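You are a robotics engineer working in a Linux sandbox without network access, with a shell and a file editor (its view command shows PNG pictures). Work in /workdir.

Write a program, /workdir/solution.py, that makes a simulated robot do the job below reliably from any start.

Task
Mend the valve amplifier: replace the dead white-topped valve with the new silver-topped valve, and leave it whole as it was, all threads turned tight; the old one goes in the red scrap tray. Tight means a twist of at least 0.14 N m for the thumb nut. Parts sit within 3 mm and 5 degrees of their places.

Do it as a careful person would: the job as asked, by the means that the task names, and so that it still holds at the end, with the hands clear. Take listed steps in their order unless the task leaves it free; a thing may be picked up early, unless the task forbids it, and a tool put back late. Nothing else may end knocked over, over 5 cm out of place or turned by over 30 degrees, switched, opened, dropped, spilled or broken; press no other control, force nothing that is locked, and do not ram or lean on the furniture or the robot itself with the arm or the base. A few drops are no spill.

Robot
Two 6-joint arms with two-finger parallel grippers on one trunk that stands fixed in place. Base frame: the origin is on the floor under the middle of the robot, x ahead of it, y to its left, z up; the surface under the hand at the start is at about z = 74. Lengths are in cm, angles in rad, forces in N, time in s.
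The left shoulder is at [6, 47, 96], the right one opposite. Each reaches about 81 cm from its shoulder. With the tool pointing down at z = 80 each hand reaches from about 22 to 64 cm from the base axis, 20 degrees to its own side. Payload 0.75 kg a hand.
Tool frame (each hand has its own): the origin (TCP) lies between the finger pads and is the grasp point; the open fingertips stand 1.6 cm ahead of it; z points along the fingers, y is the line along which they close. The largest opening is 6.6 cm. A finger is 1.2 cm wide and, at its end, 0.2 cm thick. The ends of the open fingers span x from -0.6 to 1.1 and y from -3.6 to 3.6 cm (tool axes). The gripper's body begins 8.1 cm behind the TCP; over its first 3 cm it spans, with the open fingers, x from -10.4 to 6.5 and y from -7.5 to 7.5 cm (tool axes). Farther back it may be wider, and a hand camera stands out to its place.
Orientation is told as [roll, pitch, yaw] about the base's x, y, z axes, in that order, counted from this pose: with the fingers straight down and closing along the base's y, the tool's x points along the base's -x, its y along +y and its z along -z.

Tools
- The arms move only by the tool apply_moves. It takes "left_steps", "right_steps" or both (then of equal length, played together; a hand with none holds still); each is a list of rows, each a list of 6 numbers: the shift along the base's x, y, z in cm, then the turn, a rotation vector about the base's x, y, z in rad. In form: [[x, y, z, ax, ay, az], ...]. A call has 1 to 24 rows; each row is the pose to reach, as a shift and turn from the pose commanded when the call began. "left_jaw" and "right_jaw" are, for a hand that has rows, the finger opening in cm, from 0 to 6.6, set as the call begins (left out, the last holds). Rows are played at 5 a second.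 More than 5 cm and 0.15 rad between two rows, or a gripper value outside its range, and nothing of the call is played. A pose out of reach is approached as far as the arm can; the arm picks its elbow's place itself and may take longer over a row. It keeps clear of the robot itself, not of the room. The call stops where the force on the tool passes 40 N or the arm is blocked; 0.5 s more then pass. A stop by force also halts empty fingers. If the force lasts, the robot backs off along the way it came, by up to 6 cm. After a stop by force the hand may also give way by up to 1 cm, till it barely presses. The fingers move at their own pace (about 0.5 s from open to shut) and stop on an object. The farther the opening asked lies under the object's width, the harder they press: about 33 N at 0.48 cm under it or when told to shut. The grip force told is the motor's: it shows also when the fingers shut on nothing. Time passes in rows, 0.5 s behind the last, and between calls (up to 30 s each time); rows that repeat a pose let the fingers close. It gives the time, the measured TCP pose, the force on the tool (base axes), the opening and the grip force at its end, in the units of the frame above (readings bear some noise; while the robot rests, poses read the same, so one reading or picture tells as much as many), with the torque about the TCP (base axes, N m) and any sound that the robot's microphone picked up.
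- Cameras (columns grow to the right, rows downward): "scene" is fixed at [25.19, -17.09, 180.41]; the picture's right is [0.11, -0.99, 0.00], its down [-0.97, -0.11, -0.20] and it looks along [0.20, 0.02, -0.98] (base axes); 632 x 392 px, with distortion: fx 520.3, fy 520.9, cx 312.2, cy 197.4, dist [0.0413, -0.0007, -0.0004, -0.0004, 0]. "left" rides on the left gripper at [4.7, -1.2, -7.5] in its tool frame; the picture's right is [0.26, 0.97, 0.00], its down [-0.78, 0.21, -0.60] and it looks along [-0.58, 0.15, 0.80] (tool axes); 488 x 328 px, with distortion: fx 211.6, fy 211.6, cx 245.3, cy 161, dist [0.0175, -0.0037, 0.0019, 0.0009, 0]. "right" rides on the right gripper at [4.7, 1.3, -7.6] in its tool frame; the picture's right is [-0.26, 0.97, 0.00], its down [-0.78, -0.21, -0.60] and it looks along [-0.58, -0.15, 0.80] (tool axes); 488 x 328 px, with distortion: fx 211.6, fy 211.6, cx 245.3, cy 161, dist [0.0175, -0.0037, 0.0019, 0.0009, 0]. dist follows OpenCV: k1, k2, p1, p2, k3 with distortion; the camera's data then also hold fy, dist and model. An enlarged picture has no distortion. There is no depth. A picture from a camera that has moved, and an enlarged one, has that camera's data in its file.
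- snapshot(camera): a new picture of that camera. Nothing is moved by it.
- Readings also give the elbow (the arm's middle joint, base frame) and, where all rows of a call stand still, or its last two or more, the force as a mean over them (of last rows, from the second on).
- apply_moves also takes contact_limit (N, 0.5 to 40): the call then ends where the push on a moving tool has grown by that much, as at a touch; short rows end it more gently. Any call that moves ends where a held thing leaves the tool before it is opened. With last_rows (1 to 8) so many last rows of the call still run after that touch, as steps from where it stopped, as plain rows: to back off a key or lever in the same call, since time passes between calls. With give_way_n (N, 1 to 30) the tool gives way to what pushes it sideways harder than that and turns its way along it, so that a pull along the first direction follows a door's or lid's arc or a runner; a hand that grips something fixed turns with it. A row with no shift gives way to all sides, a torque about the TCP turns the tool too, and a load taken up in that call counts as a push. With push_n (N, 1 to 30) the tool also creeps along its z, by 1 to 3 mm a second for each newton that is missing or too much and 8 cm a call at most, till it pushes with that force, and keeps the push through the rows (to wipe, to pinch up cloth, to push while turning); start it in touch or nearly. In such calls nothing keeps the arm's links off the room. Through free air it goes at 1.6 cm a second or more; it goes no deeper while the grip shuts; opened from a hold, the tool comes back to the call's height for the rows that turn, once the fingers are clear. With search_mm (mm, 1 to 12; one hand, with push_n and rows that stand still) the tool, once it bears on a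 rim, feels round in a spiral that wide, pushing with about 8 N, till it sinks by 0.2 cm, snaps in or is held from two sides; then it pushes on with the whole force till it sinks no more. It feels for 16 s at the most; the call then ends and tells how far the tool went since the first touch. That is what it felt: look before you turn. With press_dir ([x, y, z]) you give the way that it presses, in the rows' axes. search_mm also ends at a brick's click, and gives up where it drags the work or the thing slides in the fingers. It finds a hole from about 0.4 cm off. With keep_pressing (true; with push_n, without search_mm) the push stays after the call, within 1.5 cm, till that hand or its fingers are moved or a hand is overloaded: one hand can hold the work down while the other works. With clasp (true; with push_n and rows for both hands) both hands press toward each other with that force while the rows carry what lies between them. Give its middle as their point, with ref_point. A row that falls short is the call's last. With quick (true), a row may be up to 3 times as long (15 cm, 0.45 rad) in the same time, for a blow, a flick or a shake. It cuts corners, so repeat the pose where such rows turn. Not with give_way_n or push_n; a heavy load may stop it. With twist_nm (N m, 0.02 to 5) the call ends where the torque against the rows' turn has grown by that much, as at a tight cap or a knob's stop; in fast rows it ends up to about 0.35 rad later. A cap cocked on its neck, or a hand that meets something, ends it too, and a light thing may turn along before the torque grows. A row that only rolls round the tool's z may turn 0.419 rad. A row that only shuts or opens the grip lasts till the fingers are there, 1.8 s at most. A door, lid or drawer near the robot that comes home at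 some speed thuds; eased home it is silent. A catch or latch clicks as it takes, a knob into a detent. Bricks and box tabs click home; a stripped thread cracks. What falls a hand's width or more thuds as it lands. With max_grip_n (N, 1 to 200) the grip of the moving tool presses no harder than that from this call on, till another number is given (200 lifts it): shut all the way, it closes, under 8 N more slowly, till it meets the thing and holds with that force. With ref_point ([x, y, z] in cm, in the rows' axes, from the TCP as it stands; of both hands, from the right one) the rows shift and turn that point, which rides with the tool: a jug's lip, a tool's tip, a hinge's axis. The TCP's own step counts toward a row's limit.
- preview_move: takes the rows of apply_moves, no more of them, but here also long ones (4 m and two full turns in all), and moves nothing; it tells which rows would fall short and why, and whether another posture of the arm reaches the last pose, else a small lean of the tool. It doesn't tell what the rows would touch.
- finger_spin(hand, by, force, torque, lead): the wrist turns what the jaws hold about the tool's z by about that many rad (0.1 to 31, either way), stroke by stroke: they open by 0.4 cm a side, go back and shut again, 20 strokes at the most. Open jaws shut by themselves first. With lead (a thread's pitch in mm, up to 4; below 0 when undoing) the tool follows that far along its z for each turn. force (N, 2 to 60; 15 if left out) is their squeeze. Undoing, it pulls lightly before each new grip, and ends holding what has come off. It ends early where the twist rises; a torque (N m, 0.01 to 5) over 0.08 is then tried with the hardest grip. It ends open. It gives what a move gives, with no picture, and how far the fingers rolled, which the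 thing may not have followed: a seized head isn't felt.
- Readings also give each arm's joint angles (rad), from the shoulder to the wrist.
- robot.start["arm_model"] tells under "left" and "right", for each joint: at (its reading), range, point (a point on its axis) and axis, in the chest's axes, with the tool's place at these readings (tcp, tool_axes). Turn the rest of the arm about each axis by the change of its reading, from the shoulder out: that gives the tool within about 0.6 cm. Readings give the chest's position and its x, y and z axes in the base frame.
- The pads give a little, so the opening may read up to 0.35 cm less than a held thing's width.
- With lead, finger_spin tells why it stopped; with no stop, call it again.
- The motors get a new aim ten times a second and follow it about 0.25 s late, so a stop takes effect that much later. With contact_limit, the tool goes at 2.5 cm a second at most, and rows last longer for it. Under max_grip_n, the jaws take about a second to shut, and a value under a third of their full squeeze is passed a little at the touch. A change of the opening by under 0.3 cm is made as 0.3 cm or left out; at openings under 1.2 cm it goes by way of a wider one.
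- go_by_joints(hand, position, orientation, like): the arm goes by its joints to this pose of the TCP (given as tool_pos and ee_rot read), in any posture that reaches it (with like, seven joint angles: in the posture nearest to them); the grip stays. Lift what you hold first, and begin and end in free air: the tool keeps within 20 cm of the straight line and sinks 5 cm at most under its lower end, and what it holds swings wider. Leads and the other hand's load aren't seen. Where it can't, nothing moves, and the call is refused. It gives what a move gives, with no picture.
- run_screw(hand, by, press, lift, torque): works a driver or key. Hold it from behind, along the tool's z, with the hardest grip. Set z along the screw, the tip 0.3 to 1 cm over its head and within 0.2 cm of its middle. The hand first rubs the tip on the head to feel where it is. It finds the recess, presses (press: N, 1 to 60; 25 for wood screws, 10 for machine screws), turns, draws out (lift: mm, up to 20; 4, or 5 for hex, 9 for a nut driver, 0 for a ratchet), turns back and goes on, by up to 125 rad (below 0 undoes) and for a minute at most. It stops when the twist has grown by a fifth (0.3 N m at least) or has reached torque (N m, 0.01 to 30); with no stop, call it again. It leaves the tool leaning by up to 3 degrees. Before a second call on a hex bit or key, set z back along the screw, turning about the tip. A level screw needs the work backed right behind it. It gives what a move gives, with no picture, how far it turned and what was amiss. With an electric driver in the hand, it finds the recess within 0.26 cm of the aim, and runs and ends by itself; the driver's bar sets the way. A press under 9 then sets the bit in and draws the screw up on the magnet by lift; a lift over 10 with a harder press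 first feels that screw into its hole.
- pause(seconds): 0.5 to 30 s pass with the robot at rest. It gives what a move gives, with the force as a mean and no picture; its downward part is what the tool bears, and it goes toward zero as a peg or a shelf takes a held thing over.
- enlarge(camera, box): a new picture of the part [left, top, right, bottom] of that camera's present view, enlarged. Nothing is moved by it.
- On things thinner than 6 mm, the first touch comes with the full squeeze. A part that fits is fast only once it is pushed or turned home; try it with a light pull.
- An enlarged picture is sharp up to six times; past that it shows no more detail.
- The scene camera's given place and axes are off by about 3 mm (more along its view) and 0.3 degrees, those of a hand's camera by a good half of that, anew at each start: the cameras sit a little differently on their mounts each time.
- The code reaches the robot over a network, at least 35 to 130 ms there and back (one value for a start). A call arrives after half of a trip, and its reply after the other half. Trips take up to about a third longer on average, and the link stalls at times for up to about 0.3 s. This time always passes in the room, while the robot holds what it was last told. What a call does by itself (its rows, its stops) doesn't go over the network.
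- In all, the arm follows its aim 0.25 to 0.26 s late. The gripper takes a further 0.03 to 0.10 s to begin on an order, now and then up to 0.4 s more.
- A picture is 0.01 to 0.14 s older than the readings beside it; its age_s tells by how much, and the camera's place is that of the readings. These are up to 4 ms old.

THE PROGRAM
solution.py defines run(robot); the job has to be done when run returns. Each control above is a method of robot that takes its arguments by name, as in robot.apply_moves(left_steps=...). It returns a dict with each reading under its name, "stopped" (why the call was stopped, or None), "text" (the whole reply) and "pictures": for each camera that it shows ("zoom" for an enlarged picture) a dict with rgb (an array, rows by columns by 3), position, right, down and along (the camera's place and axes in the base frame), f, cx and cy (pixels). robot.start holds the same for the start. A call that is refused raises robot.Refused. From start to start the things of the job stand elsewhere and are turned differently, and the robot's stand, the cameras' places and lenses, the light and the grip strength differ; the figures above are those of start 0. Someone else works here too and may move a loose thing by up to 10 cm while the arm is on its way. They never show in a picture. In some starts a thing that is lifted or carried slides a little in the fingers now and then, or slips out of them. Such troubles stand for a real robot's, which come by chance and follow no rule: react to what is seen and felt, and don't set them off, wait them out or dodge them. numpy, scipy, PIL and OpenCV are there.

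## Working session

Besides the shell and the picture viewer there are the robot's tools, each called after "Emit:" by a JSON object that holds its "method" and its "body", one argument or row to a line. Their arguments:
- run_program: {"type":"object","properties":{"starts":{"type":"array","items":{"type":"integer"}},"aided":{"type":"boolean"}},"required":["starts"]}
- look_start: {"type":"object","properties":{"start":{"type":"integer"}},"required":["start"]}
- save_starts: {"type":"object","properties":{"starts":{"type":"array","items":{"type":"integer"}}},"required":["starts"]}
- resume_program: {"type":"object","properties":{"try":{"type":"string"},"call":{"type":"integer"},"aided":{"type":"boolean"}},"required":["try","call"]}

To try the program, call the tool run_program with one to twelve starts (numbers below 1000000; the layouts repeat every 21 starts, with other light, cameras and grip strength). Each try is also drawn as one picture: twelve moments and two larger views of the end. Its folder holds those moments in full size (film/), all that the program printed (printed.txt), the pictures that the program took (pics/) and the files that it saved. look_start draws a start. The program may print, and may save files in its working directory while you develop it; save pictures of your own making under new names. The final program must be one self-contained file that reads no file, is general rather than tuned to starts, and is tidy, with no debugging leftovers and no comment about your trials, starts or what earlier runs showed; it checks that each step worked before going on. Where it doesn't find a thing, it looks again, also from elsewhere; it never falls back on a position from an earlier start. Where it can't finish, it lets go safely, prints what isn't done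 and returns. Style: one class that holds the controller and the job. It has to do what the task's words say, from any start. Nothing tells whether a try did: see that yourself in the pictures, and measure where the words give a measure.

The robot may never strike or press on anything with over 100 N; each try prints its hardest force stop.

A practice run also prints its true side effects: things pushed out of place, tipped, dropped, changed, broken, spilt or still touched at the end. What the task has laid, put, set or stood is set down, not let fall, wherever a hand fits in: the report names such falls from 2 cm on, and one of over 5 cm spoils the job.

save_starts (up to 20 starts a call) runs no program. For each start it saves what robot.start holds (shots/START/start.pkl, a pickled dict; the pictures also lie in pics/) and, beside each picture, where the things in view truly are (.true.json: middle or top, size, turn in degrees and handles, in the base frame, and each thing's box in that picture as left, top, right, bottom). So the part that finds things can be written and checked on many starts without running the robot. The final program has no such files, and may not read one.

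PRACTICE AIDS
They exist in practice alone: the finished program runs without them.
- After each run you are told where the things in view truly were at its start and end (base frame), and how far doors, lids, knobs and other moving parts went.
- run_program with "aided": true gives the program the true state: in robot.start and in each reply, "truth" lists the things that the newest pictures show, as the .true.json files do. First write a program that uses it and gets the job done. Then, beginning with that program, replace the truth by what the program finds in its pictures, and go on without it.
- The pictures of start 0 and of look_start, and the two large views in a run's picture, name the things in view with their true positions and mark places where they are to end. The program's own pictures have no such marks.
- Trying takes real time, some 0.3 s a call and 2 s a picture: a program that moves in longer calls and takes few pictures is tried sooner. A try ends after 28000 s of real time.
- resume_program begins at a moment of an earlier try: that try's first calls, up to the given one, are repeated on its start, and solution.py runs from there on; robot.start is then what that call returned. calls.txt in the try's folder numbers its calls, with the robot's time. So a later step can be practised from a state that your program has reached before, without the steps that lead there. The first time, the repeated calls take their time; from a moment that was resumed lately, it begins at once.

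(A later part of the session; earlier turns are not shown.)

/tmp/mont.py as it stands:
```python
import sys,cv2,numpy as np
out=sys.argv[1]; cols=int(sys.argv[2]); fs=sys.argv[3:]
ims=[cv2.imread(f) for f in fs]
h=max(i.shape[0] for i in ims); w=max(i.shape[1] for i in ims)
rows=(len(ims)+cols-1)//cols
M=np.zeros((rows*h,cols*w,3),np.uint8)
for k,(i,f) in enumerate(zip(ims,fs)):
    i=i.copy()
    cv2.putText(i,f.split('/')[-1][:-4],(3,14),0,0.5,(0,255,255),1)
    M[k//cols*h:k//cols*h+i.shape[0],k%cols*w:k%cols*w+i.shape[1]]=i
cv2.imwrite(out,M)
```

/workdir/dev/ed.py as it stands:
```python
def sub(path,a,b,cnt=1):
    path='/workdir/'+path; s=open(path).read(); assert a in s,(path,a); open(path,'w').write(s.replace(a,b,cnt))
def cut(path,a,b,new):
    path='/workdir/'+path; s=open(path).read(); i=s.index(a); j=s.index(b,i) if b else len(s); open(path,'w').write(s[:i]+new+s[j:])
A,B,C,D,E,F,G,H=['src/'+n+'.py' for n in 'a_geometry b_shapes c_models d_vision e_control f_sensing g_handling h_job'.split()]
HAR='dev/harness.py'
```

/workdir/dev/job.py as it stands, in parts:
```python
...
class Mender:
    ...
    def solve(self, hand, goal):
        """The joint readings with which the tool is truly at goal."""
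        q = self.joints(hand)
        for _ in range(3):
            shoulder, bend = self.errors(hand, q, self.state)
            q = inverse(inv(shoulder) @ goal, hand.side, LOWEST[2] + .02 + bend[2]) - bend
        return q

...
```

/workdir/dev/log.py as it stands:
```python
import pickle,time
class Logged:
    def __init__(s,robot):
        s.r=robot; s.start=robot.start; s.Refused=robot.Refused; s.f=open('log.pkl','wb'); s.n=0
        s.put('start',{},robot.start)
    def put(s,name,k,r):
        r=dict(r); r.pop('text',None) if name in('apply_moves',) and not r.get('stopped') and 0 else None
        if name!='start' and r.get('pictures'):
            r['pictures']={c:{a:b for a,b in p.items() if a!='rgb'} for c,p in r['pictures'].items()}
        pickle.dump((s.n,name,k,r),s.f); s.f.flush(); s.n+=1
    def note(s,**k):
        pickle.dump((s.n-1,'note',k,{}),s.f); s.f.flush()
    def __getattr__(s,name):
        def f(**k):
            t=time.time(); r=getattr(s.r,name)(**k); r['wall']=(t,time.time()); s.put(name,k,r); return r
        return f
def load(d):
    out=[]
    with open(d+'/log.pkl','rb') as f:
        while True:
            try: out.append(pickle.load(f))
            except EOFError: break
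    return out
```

```bash
cd /workdir; cat src/e_control.py
```

```text
# ------------------------------------------------------------------------------------------------- robot
# A Kalman filter holds, for each arm, its joints' zero errors, their bending under weight, its shoulder's
# place and what is left over in the present posture, and last the amplifier's place and heading.

TABLE, NEAR_X, FAR_X = 74 * EZ, 24, 63
ARM_DOUBT = np.array([.012, .025, .03, .03, .04, .03, 0, .015, .015, .02, .03, 0, .4, .4, .3])
POSTURE_DOUBT = np.array([.003, .004, .005, .008, .008, .01])
COMPLIANCE = np.array([0, 3e-5, 3e-5, 0, 0, 0])
ROLL, STROKE = np.eye(6)[5], 2.88


class Trouble(Exception):
    """A step did not go as it should."""


class Mender:
    def __init__(self, robot):
        self.robot, self.now = robot, robot.start
        self.state = np.zeros(46)
        self.cov = np.diag(np.r_[ARM_DOUBT, POSTURE_DOUBT, ARM_DOUBT, POSTURE_DOUBT, np.zeros(4)] ** 2)
        self.right, self.left = self.new_hand('right', 1), self.new_hand('left', -1)
        self.hands = self.right, self.left
        self.things = {}
        self.add('cage', CAGE, pose(DECK_Z * EZ))
        self.add('retainer', RETAINER, pose(RETAINER_Z * EZ))
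        for name, side in ('right', -1), ('left', 1):
            self.add(name + ' nut', NUT, pose([0, side * NUT_Y, NUT_Z]))
            self.add(name + ' cap', CAP, pose([0, side * CAP_Y, CAP_Z]))
            self.add(name + ' valve', VALVE, pose([0, side * VALVE_Y, SOCKET_Z]))
        for name, sort in ('block', BLOCK), ('tray', TRAY), ('new valve', VALVE):
            self.add(name, sort)

    def add(self, name, sort, seat=None):
        """A thing has a pose T, which is None while it is held or missing; then last tells where it was."""
        self.things[name] = Record(name=name, sort=sort, seat=seat, T=seat, fitted=seat is not None, last=None)

    def new_hand(self, name, side):
        picture = self.now['pictures'][name]
        read = pose(self.now[name + '_tool_pos'],
                    Rotation.from_euler('xyz', self.now[name + '_ee_rot']).as_matrix() @ DOWN)
        return Record(name=name, side=side, slot=0 if side > 0 else 21,
                      shoulder=SHOULDER * [1, side, 1] + self.now['chest position'],
                      mount=inv(read) @ camera_pose(picture), f=picture['f'], cast=colour_cast(picture['rgb']),
                      c=np.array([picture['cx'], picture['cy']]), size=np.array(picture['rgb'].shape[1::-1]),
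                      command=None, way=np.zeros(6), adrift=True, held=None, taken=None, grip=None)

    # ------------------------------------------------------------------------------- where the hands are

    def joints(self, hand):
        return np.delete(self.now[hand.name + '_joint angles'], 2)

    def width(self, hand):
        return self.now[hand.name + '_grip_width']

    def bench(self, state=None):
        """The bench frame in the robot's base frame."""
        state = self.state if state is None else state
        return pose(TABLE + state[42:45]) @ turned(state[45])

    def errors(self, hand, q, state):
        """An arm's shoulder in the bench frame, and how far its joints truly are from their readings q."""
        own = state[hand.slot:hand.slot + 21]
        return (inv(self.bench(state)) @ pose(hand.shoulder + own[12:15]),
                own[:6] + own[6:12] * burden(q, hand.side) + own[15:])

    def where(self, hand, q=None, state=None):
        """The tool's true pose in the bench frame."""
        q = self.joints(hand) if q is None else q
        shoulder, bend = self.errors(hand, q, self.state if state is None else state)
        return shoulder @ forward(q + bend, hand.side)[0]

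    def solve(self, hand, goal):
        """The joint readings with which the tool is truly at goal."""
        q = self.joints(hand)
        for _ in range(3):
            shoulder, bend = self.errors(hand, q, self.state)
            q = inverse(inv(shoulder) @ goal, hand.side, LOWEST[2] + .02 + bend[2]) - bend
        return q

    def forget_posture(self, hand, turn):
        """Let the errors that belong to one posture fade, after the joints have turned so far."""
        keep, fresh, span = np.ones(46), np.zeros(46), slice(hand.slot + 15, hand.slot + 21)
        keep[span], fresh[span] = np.exp(-turn / .5), POSTURE_DOUBT ** 2
        self.state = self.state * keep
        self.cov = self.cov * np.outer(keep, keep) + np.diag(fresh * (1 - keep ** 2))

    # -------------------------------------------------------------------------------------------- moving

    def act(self, control, **arguments):
        before = [self.joints(hand) for hand in self.hands]
        self.now = getattr(self.robot, control)(**arguments)
        for hand, q in zip(self.hands, before):
            self.forget_posture(hand, norm(self.joints(hand) - q))

    def anchor(self, hand):
        """Command the pose that a hand is in, so that later rows count from a known command."""
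        q = self.joints(hand)
        command = q + lag(q, hand.side, 0)
        T = forward(command, hand.side)[0]
        self.act('go_by_joints', hand=hand.name, position=list(T[:3, 3] + hand.shoulder),
                 orientation=list(Rotation.from_matrix(T[:3, :3] @ DOWN).as_euler('xyz')),
                 like=list(np.insert(command, 2, 0)))
        hand.command, hand.way, hand.adrift = command, np.zeros(6), False

    def play(self, hand, commands, jaw=None, **options):
        """Send joint commands as rows, split where they are too long."""
        rows, last = [], hand.command
        for command in commands:
            step = gap(forward(command, hand.side)[0], forward(last, hand.side)[0])
            rolls_only = np.allclose(command[:5], last[:5])
            parts = abs(command[5] - last[5]) / .4 if rolls_only else max(norm(step[:3]) / 4.5, norm(step[3:]) / .135)
            rows += list(np.linspace(last, command, int(parts) + 2)[1:])
            last = command
        if jaw is not None:
            options[hand.name + '_jaw'] = jaw
        for first in range(0, len(rows), 24):
            batch, origin = rows[first:first + 24], forward(hand.command, hand.side)[0]
            options[hand.name + '_steps'] = [list(gap(forward(row, hand.side)[0], origin)) for row in batch]
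            self.act('apply_moves', **options)
            hand.command = batch[-1]
            if self.now['stopped'] or 'out of reach' in self.now['text']:
                hand.command, hand.way, hand.adrift = self.joints(hand), np.zeros(6), True
                raise Trouble(f'the {hand.name} arm was stopped ({self.now["stopped"] or "out of reach"})')

    def follow(self, hand, path, **options):
        """Take the joints along a path of readings, allowing for weight and friction."""
        commands, last = [], self.joints(hand)
        for q in path:
            moving = np.abs(q - last) > .0012
            hand.way, last = np.where(moving, np.sign(q - last), hand.way), np.where(moving, q, last)
            commands.append(q + lag(q, hand.side, hand.way))
        self.play(hand, commands, **options)

    def inch(self, hand, change, rows=2):
        """Turn some joints a little, while friction keeps the others exactly where they are."""
        q, moving = self.joints(hand), np.abs(change) > .0008
        way = np.where(moving, np.sign(change), hand.way)
        command = hand.command + lag(q, hand.side, way) - lag(q, hand.side, hand.way)
        hand.way = way
        self.play(hand, np.linspace(command, command + change * moving, rows + 1)[1:])

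    def straight(self, hand, start, goal, pace):
        step = gap(goal, start)
        count = int(max(norm(step[:3]) / pace, norm(step[3:]) / min(.11, .06 * pace))) + 1
        return [self.solve(hand, shifted(start, step * (k + 1) / count)) for k in range(count)]

    def glide(self, hand, goal, pace=1., **options):
        """Move in a straight line, by pace cm a row."""
        path = self.straight(hand, self.where(hand), goal, pace)
        if not (within_range(path, .07) and np.abs(np.diff([self.joints(hand)] + path, axis=0)).max() < 1):
            raise Trouble(f'the {hand.name} arm cannot go straight there')
        self.follow(hand, path, **options)

    def rise(self, hand, height, pace=1.5):
        self.glide(hand, shifted(self.where(hand), height * EZ), pace)

    def set_jaw(self, hand, opening, **options):
        self.play(hand, [hand.command] * 2, jaw=opening, **options)

    def roll(self, hand, angle, **options):
        """Turn the last joint to an angle."""
        self.play(hand, [hand.command + ROLL * (angle - hand.command[5])], **options)

    # ------------------------------------------------------------------------------------------ planning

    def scene(self, without=None):
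        """The shape of all that is known to stand on the bench."""
        return shape(CHASSIS + [piece for thing in self.things.values() if thing.T is not None and thing is not without
                                for piece in placed(thing.sort.shape.pieces, thing.T)])

    def other_hand(self, hand):
        other = self.left if hand is self.right else self.right
        body = [solid(*corners)[0] for corners in HAND_BOXES]
        return placed(finger_solids(self.width(other)) + body, self.where(other))

    def clearance(self, points, T, scene):
        """The room to spare round some points of a hand at T."""
        spots, room = moved(T, points[:, :3]), points[:, 3]
        return min((distance(scene, spots) - room).min(), (spots[:, 2] - room).min() + .3)

    def travel(self, hand, goal, jaw=None):
        """Go to a pose by the joints, over whatever stands in between."""
        if hand.adrift:
            self.anchor(hand)
        here, points = self.where(hand), hand_points(max(self.width(hand), jaw or 0))
        scene = shape(self.scene().pieces + self.other_hand(hand))
        if hand.held:
            load = hand.held.sort.points
            points = np.vstack([points, np.c_[moved(hand.grip, load[:, :3]), load[:, 3]]])
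        for level in range(0, 36, 2):
            up, over = (shifted(T, max(0, level - T[2, 3]) * EZ) for T in (here, goal))
            lift = self.straight(hand, here, up, 2.5) if level > here[2, 3] else []
            drop = self.straight(hand, over, goal, 2) if level > goal[2, 3] else []
            first, last = (lift or [self.joints(hand)])[-1], self.solve(hand, over)
            count = int(max(norm(over[:3, 3] - up[:3, 3]) / 3, np.abs(last - first).max() / .12)) + 2
            swing = list(np.linspace(first, last, count))
            if within_range(lift + swing + drop, .07) and all(
                    self.clearance(points, self.where(hand, q), scene) > 1.4 for q in swing):
                return self.follow(hand, lift + swing[not lift:] + swing[-1:] * bool(drop) + drop, jaw=jaw)
        raise Trouble(f'the {hand.name} arm has no free way')

    def effort(self, hand, T, opening, scene, lift=0., askew=.02):
        """How awkward it is to work at T and to go straight up from there; infinite if it cannot be done."""
        path = [self.solve(hand, shifted(T, height * EZ)) for height in (0, lift, lift + 4)]
        if not within_range(path) or np.abs(path[2] - path[0]).max() > 1:
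            return np.inf
        poses, points = [self.where(hand, q) for q in path], hand_points(opening)
        leaning = max(norm(gap(P, T)[3:]) for P in poses[:2])
        room = -1 if leaning > askew else min(self.clearance(points, P, scene) for P in poses)
        beyond = max(0, moved(self.bench() @ T, HAND_BODY)[:, 0].max() - FAR_X)
        return np.inf if room < 0 else 20 * leaning + max(0, .8 - room) + .3 * beyond + .1 * abs(path[0][5])

    def plan(self, thing, grips, goals, hands):
        """The easiest hand, grip and goal for a thing, of grips and goals given with their own costs."""
        sort, scene, best = thing.sort, self.scene(without=thing), Record(cost=np.inf)

        def effort(hand, T, grip):
            return self.effort(hand, T @ grip, sort.opening, scene, sort.guided * (T[2, 3] > 2), sort.askew)

        takes = [(0, hand, inv(hand.grip)) for hand in self.hands if hand.held is thing] or [
            (cost + effort(hand, thing.T, grip) + 3 * (hand is self.left), hand, grip)
            for hand in hands for cost, grip in grips]
        for so_far, hand, grip in sorted(takes, key=lambda take: take[0]):
            for cost, goal in goals:
                if so_far + cost < best.cost - .1:
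                    cost += so_far + effort(hand, goal, grip)
                    if cost < best.cost:
                        best = Record(cost=cost, hand=hand, grip=grip, goal=goal)
        return best

    def parking(self, thing, spot):
        """Free places on the table for a thing, each with a cost for lying off a spot."""
        sort, scene, places = thing.sort, self.scene(without=thing), []
        for step in sorted(square(8, 4), key=norm):
            for yaw in np.arange(0, 2 * np.pi, np.pi / 4) if sort.folds < 2 else [0]:
                T = pose([*spot, 0] + step) @ turned(yaw) @ sort.rest
                outline_points = moved(T, sort.points[:, :3])
                if (distance(scene, outline_points).min() > 3
                        and moved(self.bench(), outline_points)[:, 0].min() > NEAR_X):
                    places.append((.3 * norm(step), T))
        return places

    def in_front(self, x, y, z, yaw=0., lean=0.):
        """A pose of the tool given in the robot's base frame, leaning the way that its camera looks."""
        return inv(self.bench()) @ pose([x, y, z]) @ grip_pose(0, yaw, -lean)

    def stand_by(self, hand):
        self.travel(hand, self.in_front(27, -40 * hand.side, 104, .3 * hand.side), jaw=6.6)
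```

```bash
cd /workdir; cat src/f_sensing.py
```

```text
    # -------------------------------------------------------------------------------------------- seeing

    def look(self, hand, focus=None, radius=None):
        """A view from a hand's camera: all of it, or enlarged to a ball round a point."""
        T, corners = self.where(hand) @ hand.mount, np.r_[0, 0, hand.size]
        if focus is not None:
            ahead = moved(inv(T), focus)
            half = np.clip(radius * hand.f / max(ahead[2], 1) / hand.size[1], 1 / 12, 1 / 2) * hand.size
            middle = np.clip(project(hand, ahead), half, hand.size - half)
            corners = np.r_[middle - half, middle + half]
        reply = self.robot.enlarge(camera=hand.name, box=[round(corner) for corner in corners])
        return make_view(reply['pictures']['zoom'], T, hand.cast)

    def screens(self, hand, held=True):
        """What of the robot, and of its load, may hide things from a hand's camera."""
        T = self.where(hand)
        screens = [(shape(finger_solids(self.width(hand))), T), (shape(self.other_hand(hand)), pose())]
        return screens + [(hand.held.sort.shape, T @ hand.grip)] if held and hand.held else screens

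    def calibrate(self, hand):
        """Find where the camera sits on the hand, from the fingers in its picture."""
        T = self.where(hand)
        view = self.look(hand, moved(T, EZ), 3.5)
        cov = np.diag([.17, .17, .17, .002, .002, .002]) ** 2
        found = match(finger_edges(self.width(hand)), T, cov, view, about=hand.mount[:3, 3])
        if found.score > .5:
            hand.mount = inv(found.T) @ view.T
        return found

    def locate(self, hand, views, slack=1.):
        """Learn where a hand is from how the amplifier and the block show in its views."""
        believed, origin = self.where(hand), np.zeros(3)

        def apparent(state):
            return offset(believed @ inv(self.where(hand, state=state)), pose(), origin)

        self.cov[42:, 42:] += np.diag([.01, .01, 0, .0007]) ** 2
        H = np.array([apparent(self.state + 1e-4 * change) / 1e-4 for change in np.eye(46)]).T
        S = H @ self.cov @ H.T + np.diag([.03, .03, .03, .001, .001, .001]) ** 2
        pieces, screens = list(CHASSIS), self.screens(hand)
        for thing in self.things.values():
            if thing.T is not None and (thing.fitted or thing.sort is BLOCK):
                pieces += placed(thing.sort.shape.pieces, thing.T)
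            elif thing.T is not None:
                screens.append((thing.sort.shape, thing.T))
        body = shape(pieces)
        found = match(body, pose(), S * slack ** 2, views[0], screens)
        if len(views) > 1:
            found = fit(body, pose(), 4 * S * slack ** 2, views, screens, start=found.T)
        found.good = found.score > .42 and found.support > 25
        if found.good:
            gain = self.cov @ H.T @ np.linalg.inv(S)
            after = np.linalg.inv(np.linalg.inv(found.cov) + np.linalg.inv(S) * (1 - .25 / slack ** 2))
            self.cov = self.cov - gain @ (S - after) @ gain.T
            for _ in range(3):
                remaining = self.where(hand) @ inv(believed) @ found.T
                self.state = self.state + gain @ offset(remaining, pose(), origin)
        for view in views:
            view.T = self.where(hand) @ hand.mount
        return found

    def inspect(self, hand, views):
        """Measure how the held part sits in the fingers."""
        sort, T, fingers = hand.held.sort, self.where(hand), self.screens(hand, held=False)
        pad = moved(inv(hand.taken), PAD)
        cov = doubt(hand.taken, [.12, .025, .06], [.005, .015, .005])
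        found = match(sort.shape, T @ hand.taken, cov, views[-1], fingers, pad, tries=300)
        if len(views) > 1:
            found = fit(sort.shape, T @ hand.taken, 4 * cov, views, fingers, pad, (3, 3), found.T)
        found.good = found.score > .35
        if found.good:
            hand.grip = inv(T) @ found.T
        return found

    def sight(self, hand, focus=None, radius=3., slack=1.):
        """Look, all round and closely at a point, and learn where the hand and what it holds are."""
        views = [self.look(hand)] + ([] if focus is None else [self.look(hand, focus, radius)])
        self.locate(hand, views, slack)
        if hand.held:
            self.inspect(hand, views)
        return views

    def read_pins(self, hand):
        """Turn the held valve's frame about its axis so that its pins lie where the model has them."""
        T = self.where(hand) @ hand.grip
        view, cov = self.look(hand, moved(T, -.5 * EZ), 1.8), np.diag([.01, .01, .03, .002, .002, .3]) ** 2
        found = match(VALVE_PINS, T, cov, view, self.screens(hand, held=False), tries=200)
        twist = turned(wrapped(offset(found.T, T, np.zeros(3))[5], np.pi / 4))
        hand.grip, hand.taken = hand.grip @ twist, hand.taken @ twist
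        return found

    def spot(self, hand, thing, view, spread=.35, height=.1):
        """Measure a thing that should stand near its known place."""
        sort, screens = thing.sort, self.screens(hand) + [(self.scene(without=thing), pose())]
        cov = doubt(thing.T, [spread, spread, height], [height / 20, height / 20, spread / 6 if sort.folds else .001])
        found = match(sort.shape, thing.T, cov, view, screens, sort.middle, tries=600)
        found.good = found.score > .38
        if found.good:
            thing.T = found.T
        return found

    def seek(self, hand, thing, view, centre, radius):
        """Look closely at each patch of a thing's colour that a view shows within a square."""
        sort, screens = thing.sort, self.screens(hand) + [(self.scene(without=thing), pose())]
        for patch in patches(sort, view, screens, centre, radius)[:3]:
            found = recognise(sort, self.look(hand, patch, 1.7 * sort.span + 1), screens, patch)
            if found.score > .42 and found.support > 30:
                thing.T = settled(found.T, sort)
                return True
        return False

    def lookouts(self, hand):
        """Poses from which a hand's camera sees the table in front of the robot."""
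        return [self.in_front(x, -y * hand.side, 108, 0, lean)
                for x, y, lean in ((33, 14, .12), (33, 14, -.15), (35, 36, -.15), (35, 36, .15))]

    def find_amplifier(self, hand):
        for k in range(len(self.lookouts(hand))):
            self.travel(hand, self.lookouts(hand)[k], jaw=6.6)
            view, screens = self.look(hand), self.screens(hand)
            bench = self.bench()
            for patch in patches(AMPLIFIER, view, screens, view.T[:2, 3] + [20, 0], 36)[:3]:
                found, kept = recognise(AMPLIFIER, view, screens, patch, slack=7), (self.state.copy(), self.cov.copy())
                if found.score > .4 and found.support > 50:
                    T = bench @ found.T
                    self.state[42:] = T[0, 3], T[1, 3], 0, np.arctan2(T[1, 0], T[0, 0])
                    self.cov[42:, 42:] = np.diag([3, 3, .5, .1]) ** 2
                    if self.locate(hand, [self.look(hand)]).score > .62:
                        return
                    self.state, self.cov = kept
        raise Trouble('the amplifier was not found')

    def find(self, hand, thing):
        """Look for a thing on the table: round where it was last, then from one lookout after another."""
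        middle = moved(inv(self.bench()), [42, -20 * hand.side, 74])
        places = [(lookout, middle, 30) for lookout in self.lookouts(hand)]
        if thing.last is not None:
            above = [pose(thing.last * [1, 1, 0] + 22 * EZ) @ grip_pose(0, yaw) for yaw in (0, 2, -2)]
            places = [(T, thing.last, 16) for T in above if within_range(self.solve(hand, T))] + places
        for lookout, centre, radius in [(None, middle if thing.last is None else thing.last, 30)] + places:
            if lookout is not None:
                self.travel(hand, lookout, jaw=6.6)
            if self.seek(hand, thing, self.sight(hand)[0], centre, radius):
                return
        raise Trouble(f'the {thing.name} was not found')
```

```bash
cd /workdir; cat src/g_handling.py src/h_job.py
```

```text
    # ------------------------------------------------------------------------------------------ handling

    def correction(self, hand, goal, point, turning):
        """Joint changes that bring a point of the tool to where it is at goal: by shoulder and wrist if these do."""
        T = self.where(hand)
        axes = np.kron(np.eye(2), self.bench()[:3, :3].T)
        J = axes @ jacobian(self.joints(hand), hand.side, point)
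        miss = np.r_[moved(goal, point) - moved(T, point), gap(goal, T)[3:] * [1, 1, turning]]
        weights, change = np.diag([1, 1, 1, 0, 0, 20 * turning]), np.zeros(6)
        change[[1, 3, 4, 5]] = np.linalg.lstsq(weights @ J[:, [1, 3, 4, 5]], weights @ miss, rcond=.002)[0]
        wanted = self.where(hand, self.solve(hand, goal))
        if np.abs(change[3:5]).max() > .03 or norm(gap(wanted, shifted(T, J @ change))[3:5]) > .035:
            miss[3:5] = gap(wanted, T)[3:5]
            return np.linalg.solve(J, miss), False
        return change, True

    def trim(self, hand, goal, point=PAD, turning=False, above=0.):
        """Bring a point of the tool to its place at goal, or to where the shoulder alone will lower it there."""
        for _ in range(4):
            change, fine = self.correction(hand, goal, point, turning)
            if not fine:
                change = self.correction(hand, shifted(goal, above * EZ), point, turning)[0]
            elif above or abs(change[1]) < .002:
                change[1] = 0
            if np.abs(change).max() < .0015:
                break
            self.inch(hand, change, rows=1)

    def lower(self, hand, depth, point):
        """Lower a point of the tool by the shoulder alone."""
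        change = np.eye(6)[1] * -depth / jacobian(self.joints(hand), hand.side, point)[2, 1]
        self.inch(hand, change, rows=int(abs(depth) / .3) + 1)

    def press(self, hand, goal, force):
        """Aim at a pose and as far beyond it, downward, as gives a force there."""
        q = self.solve(hand, goal)
        torques = -force * jacobian(q, hand.side, PAD)[2]
        hand.way = np.where(COMPLIANCE > 0, np.sign(torques), hand.way)
        command = q + lag(q, hand.side, hand.way) + COMPLIANCE * torques
        self.play(hand, np.linspace(hand.command, command, 5)[1:])

    def headroom(self, thing, T):
        """How far above a grip the fingertips are well clear of the thing."""
        top = (moved(thing.T, thing.sort.points[:, :3])[:, 2] + thing.sort.points[:, 3]).max()
        return top - moved(T, 1.68 * EZ)[2] + 1.8

    def approach(self, hand, thing, grip, spread=.4, height=.1):
        """Put the open fingers round a thing, after a look at it from just above."""
        sort, room = thing.sort, self.headroom(thing, thing.T @ grip)
        self.travel(hand, shifted(thing.T @ grip, room * EZ), jaw=sort.opening)
        views = self.sight(hand, moved(thing.T, sort.middle), sort.span + 1.5)
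        if not self.spot(hand, thing, views[1], .1 if thing.fitted else spread, height).good and not thing.fitted:
            self.lose(thing, thing.T)
        self.glide(hand, shifted(thing.T @ grip, (room - 1) * EZ))
        self.glide(hand, thing.T @ grip, .8)
        self.trim(hand, thing.T @ grip)

    def lose(self, thing, T):
        thing.T, thing.last, thing.fitted = None, moved(T, thing.sort.middle), False
        raise Trouble(f'the {thing.name} is not where it was')

    def grasp(self, hand, thing, grip):
        """Shut the fingers on a thing; they centre it and square it to their faces."""
        self.set_jaw(hand, 0)
        if abs(self.width(hand) - thing.sort.width) > .35:
            raise Trouble(f'the fingers missed the {thing.name}')
        astray = offset(inv(self.where(hand)) @ thing.T @ grip, pose(), PAD)
        hand.taken = hand.grip = nudged(pose(), astray * [1, 0, 1, 0, 1, 0], PAD) @ inv(grip)
        hand.held, thing.T = thing, None

    def fetch(self, thing, grips, goals, hands=None):
        """Have a thing in a hand, lifted clear, in a grip that suits one of some goals."""
        hands = hands or self.hands
        if thing.T is None and not any(hand.held is thing for hand in self.hands):
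            self.find(hands[0], thing)
        plan = self.plan(thing, grips, goals, hands)
        if plan.cost == np.inf:
            raise Trouble(f'there is no good grip for the {thing.name}')
        hand = self.use(plan.hand)
        if not hand.held:
            self.approach(hand, thing, plan.grip)
            self.grasp(hand, thing, plan.grip)
            self.rise(hand, thing.sort.entry + .5, .4)
            self.rise(hand, (thing.sort.guided - thing.sort.entry) * thing.fitted + 1.5)
            thing.fitted = False
        return hand, plan.goal

    def use(self, hand):
        """Get the other hand out of this one's way."""
        other = self.left if hand is self.right else self.right
        if -other.side * moved(self.bench(), self.where(other)[:3, 3])[1] < 36:
            self.stand_by(other)
        return hand

    def release(self, hand, T):
        """Let go of the held thing, which now stands at T, and draw back to where the camera sees it."""
        thing = hand.held
        self.set_jaw(hand, thing.sort.opening)
        hand.held, thing.T = None, T
        self.rise(hand, self.headroom(thing, self.where(hand)))
        views = self.sight(hand, moved(T, thing.sort.middle), thing.sort.span + 1.5)
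        if not self.spot(hand, thing, views[1], .1 if thing.fitted else .3).good:
            self.lose(thing, T)

    def set_down(self, hand, goal):
        self.travel(hand, shifted(goal @ inv(hand.grip), 2.5 * EZ))
        self.sight(hand)
        self.glide(hand, shifted(goal @ inv(hand.grip), .6 * EZ))
        self.glide(hand, shifted(goal @ inv(hand.grip), -.2 * EZ), .3)
        self.release(hand, goal)

    def height_over(self, hand, seat):
        """How high the held part is over its seat. The arm bends when it presses, so this is not kept."""
        kept, mouth = (self.state, self.cov.copy()), hand.held.sort.mouth
        self.sight(hand, slack=2.5)
        height = moved(self.where(hand) @ hand.grip, mouth)[2] - moved(seat, mouth)[2]
        self.state, self.cov = kept
        return height

    def engage(self, hand, seat, turning, probe=.6):
        """Start the held part onto the pins or into the hole of its seat, trying round about if it sticks."""
        sort = hand.held.sort
        entry = shifted(seat, sort.entry * EZ)
        focus = moved(entry, sort.mouth)
        self.travel(hand, shifted(seat, (sort.guided + 2.2) * EZ) @ inv(hand.grip))
        self.sight(hand, focus, sort.span + 2)
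        self.glide(hand, shifted(seat, (sort.guided + 1.2) * EZ) @ inv(hand.grip))
        self.glide(hand, shifted(entry, .55 * EZ) @ inv(hand.grip))
        for aside in np.vstack([np.zeros((2, 3)), .15 * circle(6)[[0, 3, 1, 4, 2, 5]], .3 * circle(10)]):
            self.sight(hand, focus, sort.span + 2)
            goal, point = shifted(entry, aside) @ inv(hand.grip), moved(hand.grip, sort.mouth)
            self.trim(hand, goal, point, turning, above=.55)
            depth = moved(self.where(hand), point)[2] - focus[2] + probe
            self.lower(hand, depth, point)
            if self.height_over(hand, seat) < sort.entry - probe / 2:
                return
            self.lower(hand, -.55 - probe, point)
        raise Trouble(f'the {hand.held.name} does not go onto its seat')

    def push_home(self, hand, seat, forces):
        """Press the engaged part down, harder each time, till it is seated."""
        for force in forces:
            self.press(hand, seat @ inv(hand.grip), force)
            if self.height_over(hand, seat) < .12:
                return self.press(hand, seat @ inv(hand.grip), 0)
        raise Trouble(f'the {hand.held.name} does not go home')

    # ----------------------------------------------------------------------------------------------- job

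    def survey(self):
        """Calibrate the cameras and find the amplifier, the block, the new valve and the tray."""
        for hand in self.left, self.right:
            self.stand_by(hand)
            self.calibrate(hand)
        self.find_amplifier(self.right)
        self.find(self.right, self.things['block'])
        self.find(self.right, self.things['new valve'])
        self.use(self.left)
        self.travel(self.left, self.lookouts(self.left)[0])
        self.find(self.left, self.things['tray'])

    def stand_valve(self):
        """Pick the new valve up slantwise and stand it in the block, where it can be taken from above."""
        valve, block = self.things['new valve'], self.things['block']
        grips = [(3 * (slant - .95), grip_pose(3.3, 0, -slant)) for slant in (.95, 1.1, 1.25)]
        goals = [(0, block.T @ pose(BLOCK_Z * EZ) @ turned(yaw)) for yaw in headings(24)]
        hand, seat = self.fetch(valve, grips, goals, [self.right])
        T = seat @ inv(hand.grip)
        self.travel(hand, shifted(T, 3.2 * EZ - 5 * unit(T[:3, 2] * [1, 1, 0])))
        self.sight(hand, seat[:3, 3], 5)
        self.read_pins(hand)
        self.engage(hand, seat @ turned(gap(self.where(hand) @ hand.grip, seat)[5]), turning=False, probe=.9)
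        seat = seat @ turned(gap(self.where(hand) @ hand.grip, seat)[5])
        self.glide(hand, shifted(seat, -.1 * EZ) @ inv(hand.grip), .3)
        self.release(hand, seat)

    def grips(self, sort):
        """Ways to take an upright part from above."""
        yaws = (np.pi / 2, -np.pi / 2) if sort.folds == 2 else headings(8)
        leans = (0,) if sort is NUT else (0, .15, -.15, .3, -.3)
        return [(abs(lean), grip_pose(sort.hold, yaw, lean)) for yaw in yaws for lean in leans]

    def park(self, name, spot):
        """Take a part off the amplifier and stand it on the table."""
        thing = self.things[name]
        self.set_down(*self.fetch(thing, self.grips(thing.sort), self.parking(thing, spot)))

    def wound(self, hand, T, grip, angle):
        """A round part's pose, turned so that the last joint reads an angle in a grip on it."""
        return T @ turned(hand.side * (self.solve(hand, T @ grip)[5] - angle))

    def stroke(self, hand, angle, jaw, **options):
        """Set the fingers, then turn the last joint to an angle."""
        self.play(hand, [hand.command] * 3 + [hand.command + ROLL * (angle - hand.command[5])], jaw=jaw, **options)

    def undo(self, name, spot):
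        """Spin a thumb nut off its stud and stand it on the table."""
        nut, grip = self.things[name], grip_pose(NUT.hold, 0)
        if nut.fitted:
            hand = self.use(self.plan(nut, self.grips(NUT), self.parking(nut, spot), self.hands).hand)
            end = hand.side * STROKE
            nut.T = self.wound(hand, nut.T, grip, end)
            self.approach(hand, nut, grip)
            for count in range(1, 14):
                self.stroke(hand, -end, 0)
                if count >= 7 and self.comes_off(hand, nut, grip):
                    break
                self.stroke(hand, end, NUT.opening)
                if count in (2, 5):
                    self.lower(hand, -.2, PAD)
            else:
                raise Trouble(f'the {name} does not come off')
        self.park(name, spot)

    def comes_off(self, hand, nut, grip):
        """Pull lightly at a nut in the fingers, and keep it if it follows."""
        nut.T = self.wound(hand, shifted(nut.seat, .5 * EZ), grip, self.joints(hand)[5])
        seat = nut.T
        self.grasp(hand, nut, grip)
        self.lower(hand, -.9, PAD)
        if self.height_over(hand, seat) > .45:
            nut.fitted = False
            self.rise(hand, 2)
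            return True
        self.lower(hand, .9, PAD)
        hand.held, nut.T = None, seat
        return False

    def scrap(self):
        """Pull the dead valve, pass it to the left hand, and lay it in the tray."""
        valve, tray = self.things['right valve'], self.things['tray']
        right, left = self.hands
        if left.held is not valve:
            middle = moved(inv(self.bench()), [34, 2, 92])
            goals = [(0, pose(middle) @ turned(yaw) @ VALVE.rest @ turned(roll))
                     for yaw in (-1.6, -2, -2.4) for roll in headings(8)]
            hand, goal = self.fetch(valve, self.grips(VALVE), goals, [right])
            self.travel(right, goal @ inv(right.grip))
            self.sight(right)
            T = self.where(right) @ right.grip
            valve.T, grip = T @ turned(np.arctan2(-T[2, 1], -T[2, 0])), grip_pose(1.2, 0, -1.8)
            self.approach(left, valve, grip, .6, .4)
            self.grasp(left, valve, grip)
            self.set_jaw(right, 5)
            right.held = None
            self.glide(right, self.where(right) @ pose(-7 * EZ), 1.5)
            self.stand_by(right)
        lying = [pose([0, 0, .4]) @ turned(yaw) @ pose(-1.85 * EX) @ VALVE.rest for yaw in (np.pi / 2, -np.pi / 2)]
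        self.travel(left, pose(tray.T[:3, 3] + 16 * EZ) @ grip_pose(0, -np.pi / 2))
        if not self.spot(left, tray, self.sight(left)[0], .5).good:
            self.lose(tray, tray.T)
        self.set_down(*self.fetch(valve, [], [(0, tray.T @ T) for T in lying], [left]))

    def refit(self, name, seat, forces):
        """Take a part from the table and push it home on its seat."""
        thing = self.things[name]
        goals = [(0, seat @ turned(yaw)) for yaw in headings(2 if thing.sort.folds == 2 else 8)]
        hand, seat = self.fetch(thing, self.grips(thing.sort), goals)
        self.engage(hand, seat, thing.sort.folds > 0)
        self.push_home(hand, seat, forces)
        thing.fitted = True
        self.release(hand, seat)

    def recover(self):
        """After a trouble, note what has left the fingers, and get the hands clear."""
        for hand in self.hands:
            if hand.held and abs(self.width(hand) - hand.held.sort.width) > .5:
                hand.held.last, hand.held.fitted, hand.held = self.where(hand)[:3, 3], False, None

    def attempt(self, step, *arguments):
        for tries_left in range(3, -1, -1):
            try:
                return step(*arguments)
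            except Trouble as trouble:
                print('Trouble:', trouble)
                self.recover()
                if not tries_left:
                    raise

    def steps(self):
        seat = {name: thing.seat for name, thing in self.things.items()}
        return [('find the things', self.survey),
                ('stand the new valve up', self.stand_valve),
                ('undo the right nut', self.undo, 'right nut', (-12, -21)),
                ('undo the left nut', self.undo, 'left nut', (-12, -16)),
                ('lift the cage off', self.park, 'cage', (-17, 2)),
                ('pull the right cap', self.park, 'right cap', (-17, -18)),
                ('pull the left cap', self.park, 'left cap', (-17, -23)),
                ('lift the retainer off', self.park, 'retainer', (-12, -33)),
                ('put the dead valve in the tray', self.scrap),
                ('plug the new valve in', self.refit, 'new valve', seat['right valve'], (4, 10, 16, 22)),
                ('put the retainer back', self.refit, 'retainer', seat['retainer'], (2, 5)),
                ('push the left cap on', self.refit, 'left cap', seat['left cap'], (8, 14, 20, 26)),
                ('push the right cap on', self.refit, 'right cap', seat['right cap'], (8, 14, 20, 26)),
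                ('put the cage back', self.refit, 'cage', seat['cage'], (2, 5))]
```

```bash
cd /workdir; cat dev/harness.py; cat dev/tools.py
```

```text
# ================================================================ development harness
import pickle, time, sys, os
np.set_printoptions(precision=2, suppress=True, linewidth=200)
SORTS = {k.name: k for k in (NUT, CAP, CAGE, RETAINER, VALVE, BLOCK, TRAY, AMPLIFIER)}
class Logged:
    def __init__(s, robot):
        s.r = robot; s.start = robot.start; s.Refused = robot.Refused; s.f = open('log.pkl', 'wb'); s.n = 0; s.truth = None
        s.put('start', {}, robot.start)
    def put(s, name, k, r):
        r = dict(r); r.pop('pictures', None)
        pickle.dump((s.n, name, k, r), s.f); s.f.flush(); s.n += 1
    def note(s, **k):
        pickle.dump((s.n - 1, 'note', k, {}), s.f); s.f.flush()
    def __getattr__(s, name):
        def f(**k):
            r = getattr(s.r, name)(**k); s.put(name, k, r)
            if name == 'enlarge': s.truth = r.get('truth')
            if r.get('heard'): log('     heard:', r['heard'], 'call', s.n - 1)
            if r.get('stopped') or 'out of reach' in r['text']:
                log('     STOPPED:', r['stopped'], [l for l in r['text'].split('\n') if not l.startswith(('left_', 'right_', 'chest'))])
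            return r
        return f
def draw(view, items, colours=((0, 255, 0), (255, 0, 255), (0, 255, 255))):
    im = np.ascontiguousarray(view.rgb[:, :, ::-1]).copy()
    for (body, T, screens), c in zip(items, colours):
        for u in outline(body, T, view, screens).pixels: cv2.circle(im, (int(u[0] * 8), int(u[1] * 8)), 4, c, -1, cv2.LINE_AA, 3)
    return im
_make_view = make_view
def make_view(picture, T, cast):
    v = _make_view(picture, T, cast); v.rgb = picture['rgb']; return v
_print = print; LOG = []
def log(*a):
    with open('log.txt', 'a') as f: _print(*a, file=f)
_recognise = recognise
def recognise(sort, view, screens, *a, **k):
    t = time.time(); f = _recognise(sort, view, screens, *a, **k)
    if hasattr(view, 'nv') and not hasattr(view, 'T0'):
        log(f'  v{view.nv} recognise {sort.name} {f.score:.2f}', *((f.T[:3, 3], f.T[:3, 2], f'n{f.support:.0f}') if f.score else ()), f'{time.time()-t:.1f}s')
        if f.score: cv2.imwrite(f's{view.nv:03d}.jpg', draw(view, [(sort.shape, f.T, screens)]))
    return f
class Dev(Mender):
    nv = 0; base = 0
    def say(self, *a): log(f'[{self.now["time"]:.0f}s c{self.robot.n - 1 + self.base}]', *a)
    def look(self, hand, focus=None, radius=None):
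        v = super().look(hand, focus, radius); v.nv = self.nv; self.nv += 1; self.last = v
        cv2.imwrite(f'v{v.nv:03d}.png', v.rgb[:, :, ::-1])
        self.robot.note(nv=v.nv, view=hand.name, T=v.T, tool=self.where(hand), w=self.width(hand), f=v.f, c=v.c, cast=v.cast, bench=self.bench(), mount=hand.mount,
                        held=hand.held and hand.held.name, grip=hand.grip, things={n: (t.sort.name, t.T, t.fitted) for n, t in self.things.items()})
        return v
    def calibrate(self, hand):
        m = hand.mount; f = super().calibrate(hand); log('  mount', hand.name, f'{f.score:.2f}', hand.mount[:3, 3] - m[:3, 3]); return f
    def locate(self, hand, views, *a, **k):
        before = self.where(hand); t = time.time(); f = super().locate(hand, views, *a, **k); d = gap(inv(f.T) @ before, before)
        log(f'  v{views[0].nv} locate {hand.name[0]} {f.score:.2f} n{f.support:.0f} far {f.surprise*2:.1f}', d[:3], np.degrees(d[3:]).round(1), '' if f.good else 'BAD')
        for v in views:
            self.robot.note(nv=v.nv, Tfit=v.T, score=f.score, good=f.good)
            cv2.imwrite(f'd{v.nv:03d}.jpg', draw(v, [(self.scene(), pose() if f.good else f.T, self.screens(hand))]))
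        return f
    def spot(self, hand, thing, view, *a, **k):
        T = thing.T; f = super().spot(hand, thing, view, *a, **k); d = gap(f.T, T)
        log(f'  v{view.nv} spot {thing.name} {f.score:.2f} n{f.support:.0f}', f.T[:3, 3], 'by', d[:3], np.degrees(d[3:]).round(1), '' if f.good else 'BAD')
        cv2.imwrite(f'p{view.nv:03d}.jpg', draw(view, [(thing.sort.shape, f.T, self.screens(hand))]))
        return f
    def inspect(self, hand, views, *a, **k):
        f = super().inspect(hand, views, *a, **k); d = offset(inv(self.where(hand)) @ f.T @ inv(hand.taken), pose(), PAD)
        log(f'  v{views[-1].nv} inspect {hand.held.name} {f.score:.2f} n{f.support:.0f}', d[:3], np.degrees(d[3:]).round(1), '' if f.good else 'BAD')
        cv2.imwrite(f'i{views[-1].nv:03d}.jpg', draw(views[-1], [(hand.held.sort.shape, f.T, self.screens(hand, False)), (self.scene(), pose(), self.screens(hand))]))
        return f
    def force(self, hand): return np.array(self.now[hand.name + '_contact_force'])
    def plan(self, thing, *a, **k):
        t = time.time(); p = super().plan(thing, *a, **k)
        self.say('plan', thing.name, f'{p.cost:.2f} {time.time()-t:.1f}s', *((p.hand.name, self.solve(p.hand, thing.T @ p.grip), '->', p.goal[:3, 3], self.solve(p.hand, p.goal @ p.grip)) if p.cost < np.inf else ()))
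        return p
    def trim(self, hand, goal, point=PAD, *a, **k):
        e = lambda: moved(self.where(hand), point) - moved(goal, point); a0 = e(); n = self.robot.n; super().trim(hand, goal, point, *a, **k)
        log('  trim', a0, '->', e(), np.degrees(gap(self.where(hand), goal)[3:]).round(1), self.robot.n - n, 'calls')
    def grasp(self, hand, thing, *a, **k):
        try: return super().grasp(hand, thing, *a, **k)
        finally: self.say('grasp', thing.name, self.width(hand), self.force(hand))
    def height_over(self, hand, seat):
        m = hand.held.sort.mouth; j = moved(self.where(hand) @ hand.grip, m) - moved(seat, m); h = super().height_over(hand, seat)
        self.say(f'height {hand.held.name} seen {h:.2f} joints', j, 'force', self.force(hand)); return h
    def release(self, hand, T):
        self.say('release', hand.held.name, 'off', gap(self.where(hand) @ hand.grip, T)[:3], 'force', self.force(hand)); return super().release(hand, T)
    def read_pins(self, hand):
        g = hand.grip; f = super().read_pins(hand); v = self.last; log(f'  v{v.nv} pins {f.score:.2f} twist', np.degrees(offset(hand.grip, g, np.zeros(3))[5]))
        cv2.imwrite(f'i{v.nv:03d}.jpg', draw(v, [(VALVE_PINS, f.T, self.screens(hand, False))])); return f
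    def recover(self):
        import traceback; self.say('RECOVER', traceback.format_exc().strip().split('\n')[-1]); super().recover()
    def go(self, first, last=99):
        for k, (label, step, *a) in list(enumerate(self.steps()))[first:last]:
            self.say(f'==== {k} {label}'); self.attempt(step, *a); self.save(str(k + 1))
    def save(self, name):
        st = {k: v for k, v in self.__dict__.items() if k not in ('robot', 'last')}; st['now'] = {k: v for k, v in self.now.items() if k != 'pictures'}
        st['base'] = self.robot.n - 1 + self.base; pickle.dump(st, open(f'state_{name}.pkl', 'wb')); self.say('CHECKPOINT', name)
    @classmethod
    def resume(cls, robot, path):
        s = cls.__new__(cls); s.__dict__.update(pickle.load(open(path, 'rb'))); s.robot = robot
        for t in s.things.values(): t.sort = SORTS[t.sort.name]
        return s
    def true(self, *words):
        for t in self.robot.truth or []:
            if any(w in t['name'] for w in words): log('     truth', t['name'], np.array(t['centre']) - self.bench()[:3, 3], t.get('yaw'), t.get('tilt'))
import sys; sys.path.insert(0,'/workdir/dev')
from devjob import *
import devjob as J
from log import load
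def views(run):
    V={}
    for n,name,k,r in load('/workdir/runs/'+run):
        if name=='note' and 'view' in k:
            rgb=cv2.imread(f'/workdir/runs/{run}/v{k["nv"]:03d}.png')[:,:,::-1].copy()
            v=make_view(dict(rgb=rgb,f=k['f'],cx=k['c'][0],cy=k['c'][1]),k['T'],k.get('cast',np.zeros(2))); v.__dict__.update({a:b for a,b in k.items() if a not in('T',)}); v.T0=k['T']; V[k['nv']]=v
        elif name=='note' and 'Tfit' in k and k['nv'] in V:
            v=V[k['nv']]; v.tool=k['Tfit']@inv(v.T)@v.tool; v.T=k['Tfit']
    return V
def scene_of(v,without=None,fitted_only=False,loose_only=False):
    P=[] if loose_only else list(CHASSIS)
    for n,(s,T,fitted) in v.things.items():
        if T is not None and n!=without and (fitted or not fitted_only) and not(fitted and loose_only): P+=placed(SORTS[s].shape.pieces,T)
    return shape(P)
def fingers(v): return [(shape(finger_solids(v.w)),v.tool)]
def sheet(ims,cols,out):
    h,w=ims[0].shape[:2]; M=np.zeros((-(-len(ims)//cols)*h,cols*w,3),np.uint8)
    for k,i in enumerate(ims): M[k//cols*h:k//cols*h+i.shape[0],k%cols*w:k%cols*w+i.shape[1]]=i
    cv2.imwrite(out,M)
def bundle(build,p,names,G,rounds=(8,6,4,3,3),prior=.2):
    """G: records with views, T (guess), cov, screens, about. build(p,g) -> shape with a fixed number of samples."""
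    p=dict(p); p0=dict(p); n=len(names)
    for g in G: g.T0=g.T
    for reach in rounds:
        A=np.eye(n)/prior**2; b=np.array([p0[k]-p[k] for k in names])/prior**2; sc=[]
        for g in G:
            body=build(p,g); f=fit(body,g.T0,g.cov,g.views,g.screens,g.about,(reach,reach),g.T); g.T=f.T; sc.append(f.score)
            H=np.zeros((n+6,n+6)); r=np.zeros(n+6); H[n:,n:]=np.linalg.inv(g.cov); r[n:]=-H[n:,n:]@offset(g.T,g.T0,g.about)
            for v in g.views:
                e=outline(body,g.T,v,g.screens)
                if not len(e.points): continue
                from scipy.spatial import cKDTree
                cols=[]
                for k in names:
                    e2=outline(build({**p,k:p[k]+1e-3},g),g.T,v,g.screens); d,i=cKDTree(e2.points).query(e.points)
                    cols.append(np.where(d<4e-3,((e2.pixels[i]-e.pixels)*e.normals).sum(1)/1e-3,0))
                for k in range(6):
                    u=project(v,moved(inv(v.T)@nudged(g.T,np.eye(6)[k]*1e-4,g.about),e.points)); cols.append(((u-e.pixels)*e.normals).sum(1)/1e-4)
                Jm=np.array(cols).T; place,power=crossings(v,e,reach); bl=max(1,reach*.4)
                m=power*np.exp(-.5*(place/bl)**2); m*=e.weights[:,None]/(m.sum(1,keepdims=True)+.08)/4
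                H+=Jm.T@(Jm*m.sum(1,keepdims=True)); r+=Jm.T@(m*place).sum(1)
            X=H[:n,n:]@np.linalg.inv(H[n:,n:]); A+=H[:n,:n]-X@H[n:,:n]; b+=r[:n]-X@r[n:]
        d=np.linalg.solve(A,b)
        for k,x in zip(names,d): p[k]+=x
    print('scores',np.round(sc,2)); print(' '.join(f'{k}={p[k]:.3f}±{s:.3f}' for k,s in zip(names,np.diag(np.linalg.inv(A))**.5)))
    return p
```

```bash
cd /workdir; python3 - <<'E'
import sys; sys.path.insert(0,'dev')
from ed import *
sub(HAR,"self.solve(p.hand, thing.T @ p.grip), '->'","self.solve(p.hand, thing.T @ p.grip) if thing.T is not None else '', '->'")
E
cat runs/018_start16/log.txt | head -120; python3 /tmp/mont.py /tmp/m.png 2 runs/018_start13/i016.jpg runs/018_start16/i014.jpg runs/018_start13/v016.png runs/018_start16/v014.png
```

```text
[0s c0] ==== 0 find the things
  mount left 0.91 [ 0.25 -0.1  -0.13]
  mount right 0.95 [ 0.07 -0.06 -0.01]
  v2 recognise amplifier 0.87 [46.6  -4.77  0.25] [-0.02  0.    1.  ] n100 0.8s
  v3 locate r 0.86 n108 far 0.8 [0.88 0.04 0.09] [-0.   1.3 -0.1] 
  v4 locate r 0.87 n108 far 0.2 [0.03 0.02 0.03] [-0.   0.1 -0. ] 
  v5 recognise wooden block 0.79 [ -0.1  -21.98  -0.04] [-0. -0.  1.] n184 0.5s
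  v6 locate r 0.84 n135 far 0.7 [-0.03 -0.01 -0.02] [-0.  -0.1  0.1] 
  v7 recognise valve 0.67 [-10.5  -27.05   1.32] [ 0.76 -0.65  0.01] n106 0.6s
  v8 locate l 0.86 n132 far 1.7 [0.   0.39 0.2 ] [ 2.6 -1.4  0.6] 
  v9 recognise scrap tray 0.79 [ 0.21 23.33  0.02] [ 0.01 -0.    1.  ] n142 0.5s
[20s c17] CHECKPOINT 1
[20s c17] ==== 1 stand the new valve up
[20s c17] plan new valve 0.29 0.1s right [0.13 0.65 1.86 0.49 1.11 0.5 ] -> [ -0.1  -21.99   2.26] [ 0.12  0.82  1.51  0.85  1.39 -2.4 ]
  v10 locate r 0.65 n46 far 0.5 [0.04 0.24 0.11] [ 0.2  0.  -0.3] 
  v11 spot new valve 0.55 n105 [-10.63 -26.83   1.41] by [-0.13  0.22 -0.08] [-0.  -0.1 -0.3] 
  trim [-0.04 -0.05 -0.12] -> [0.02 0.   0.05] [ 0.1 -0.   0.1] 4 calls
[34s c28] grasp new valve 2.74 [-4.8 -0.4  3.9]
  v12 locate r 0.62 n193 far 1.2 [-0.08 -0.29  0.14] [ 0.2 -1.2  0.1] 
  v13 inspect new valve 0.69 n152 [ 0.13 -0.   -0.12] [ 0.2 -0.3 -0.3] 
  v14 pins 0.61 twist -0.7258212315985757
  v15 locate r 0.72 n200 far 2.5 [ 0.05 -0.03 -0.21] [ 0.4  0.8 -0.1] 
  v16 inspect new valve 0.73 n193 [ 0.13 -0.01 -0.13] [ 0.2 -0.7 -0.3] 
  v17 locate r 0.67 n234 far 1.5 [0.03 0.02 0.14] [-0.  -0.2  0.3] 
  v18 inspect new valve 0.70 n196 [ 0.13 -0.01 -0.13] [ 0.1 -1.  -0.1] 
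  trim [-0.08 -0.08  0.37] -> [0.07 0.08 0.27] [-0.1 -0.   0.3] 4 calls
  v19 locate r 0.65 n120 far 0.5 [ 0.02 -0.08 -0.01] [-0.1  0.2  0.1] 
  v19 inspect new valve 0.64 n96 [ 0.13 -0.01 -0.12] [ 0.1 -1.  -0.1] 
[53s c48] height new valve seen 0.57 joints [-0.14  0.    0.58] force [-4.4 -1.6  3. ]
[55s c49] release new valve off [-0.03  0.01  0.1 ] force [-0.4 -1.4  8.5]
  v20 locate r 0.76 n250 far 1.4 [-0.02 -0.01 -0.07] [ 0.   0.1 -0.5] 
  v21 spot new valve 0.73 n43 [ -0.17 -22.06   2.37] by [-0.06 -0.08  0.11] [-0.   0.1 -0. ] 
[58s c53] CHECKPOINT 2
[58s c53] ==== 2 undo the right nut
[58s c53] plan right nut 0.58 0.1s right [ 0.72  0.66  1.14 -0.02  1.33 -0.06] -> [-12. -21.   0.] [ 0.66  0.42  2.13 -0.02  0.58 -0.12]
  v22 locate r 0.79 n340 far 0.6 [-0.05  0.02 -0.03] [-0.1 -0.2 -0.2] 
  v23 spot right nut 0.56 n72 [ 0.   -7.79 13.54] by [0.   0.01 0.04] [ 0.1  0.1 -0. ] 
  trim [ 0.   -0.03 -0.05] -> [ 0.   -0.03 -0.05] [0.2 0.1 0.2] 0 calls
[134s c76] grasp right nut 2.1 [-1.3 -1.7 -0.7]
  v24 locate r 0.90 n209 far 0.2 [-0.02 -0.1  -0.07] [-0.2  0.3 -0.1] 
  v24 inspect right nut 0.69 n42 [-0.05 -0.01 -0.02] [0.  0.4 0. ] 
[136s c78] height right nut seen 0.12 joints [0.02 0.12 0.17] force [ 6.8  5.4 -2.5]
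[149s c82] grasp right nut 2.06 [-5.2 -5.6 -1.1]
  v25 locate r 0.89 n208 far 0.6 [ 0.1  -0.1   0.01] [-0.1  0.4 -0.2] 
  v25 inspect right nut 0.65 n49 [-0.03 -0.01 -0.  ] [-0. -0.  0.] 
[150s c84] height right nut seen 1.44 joints [0.07 0.17 1.42] force [10.8  8.8 -2.1]
```

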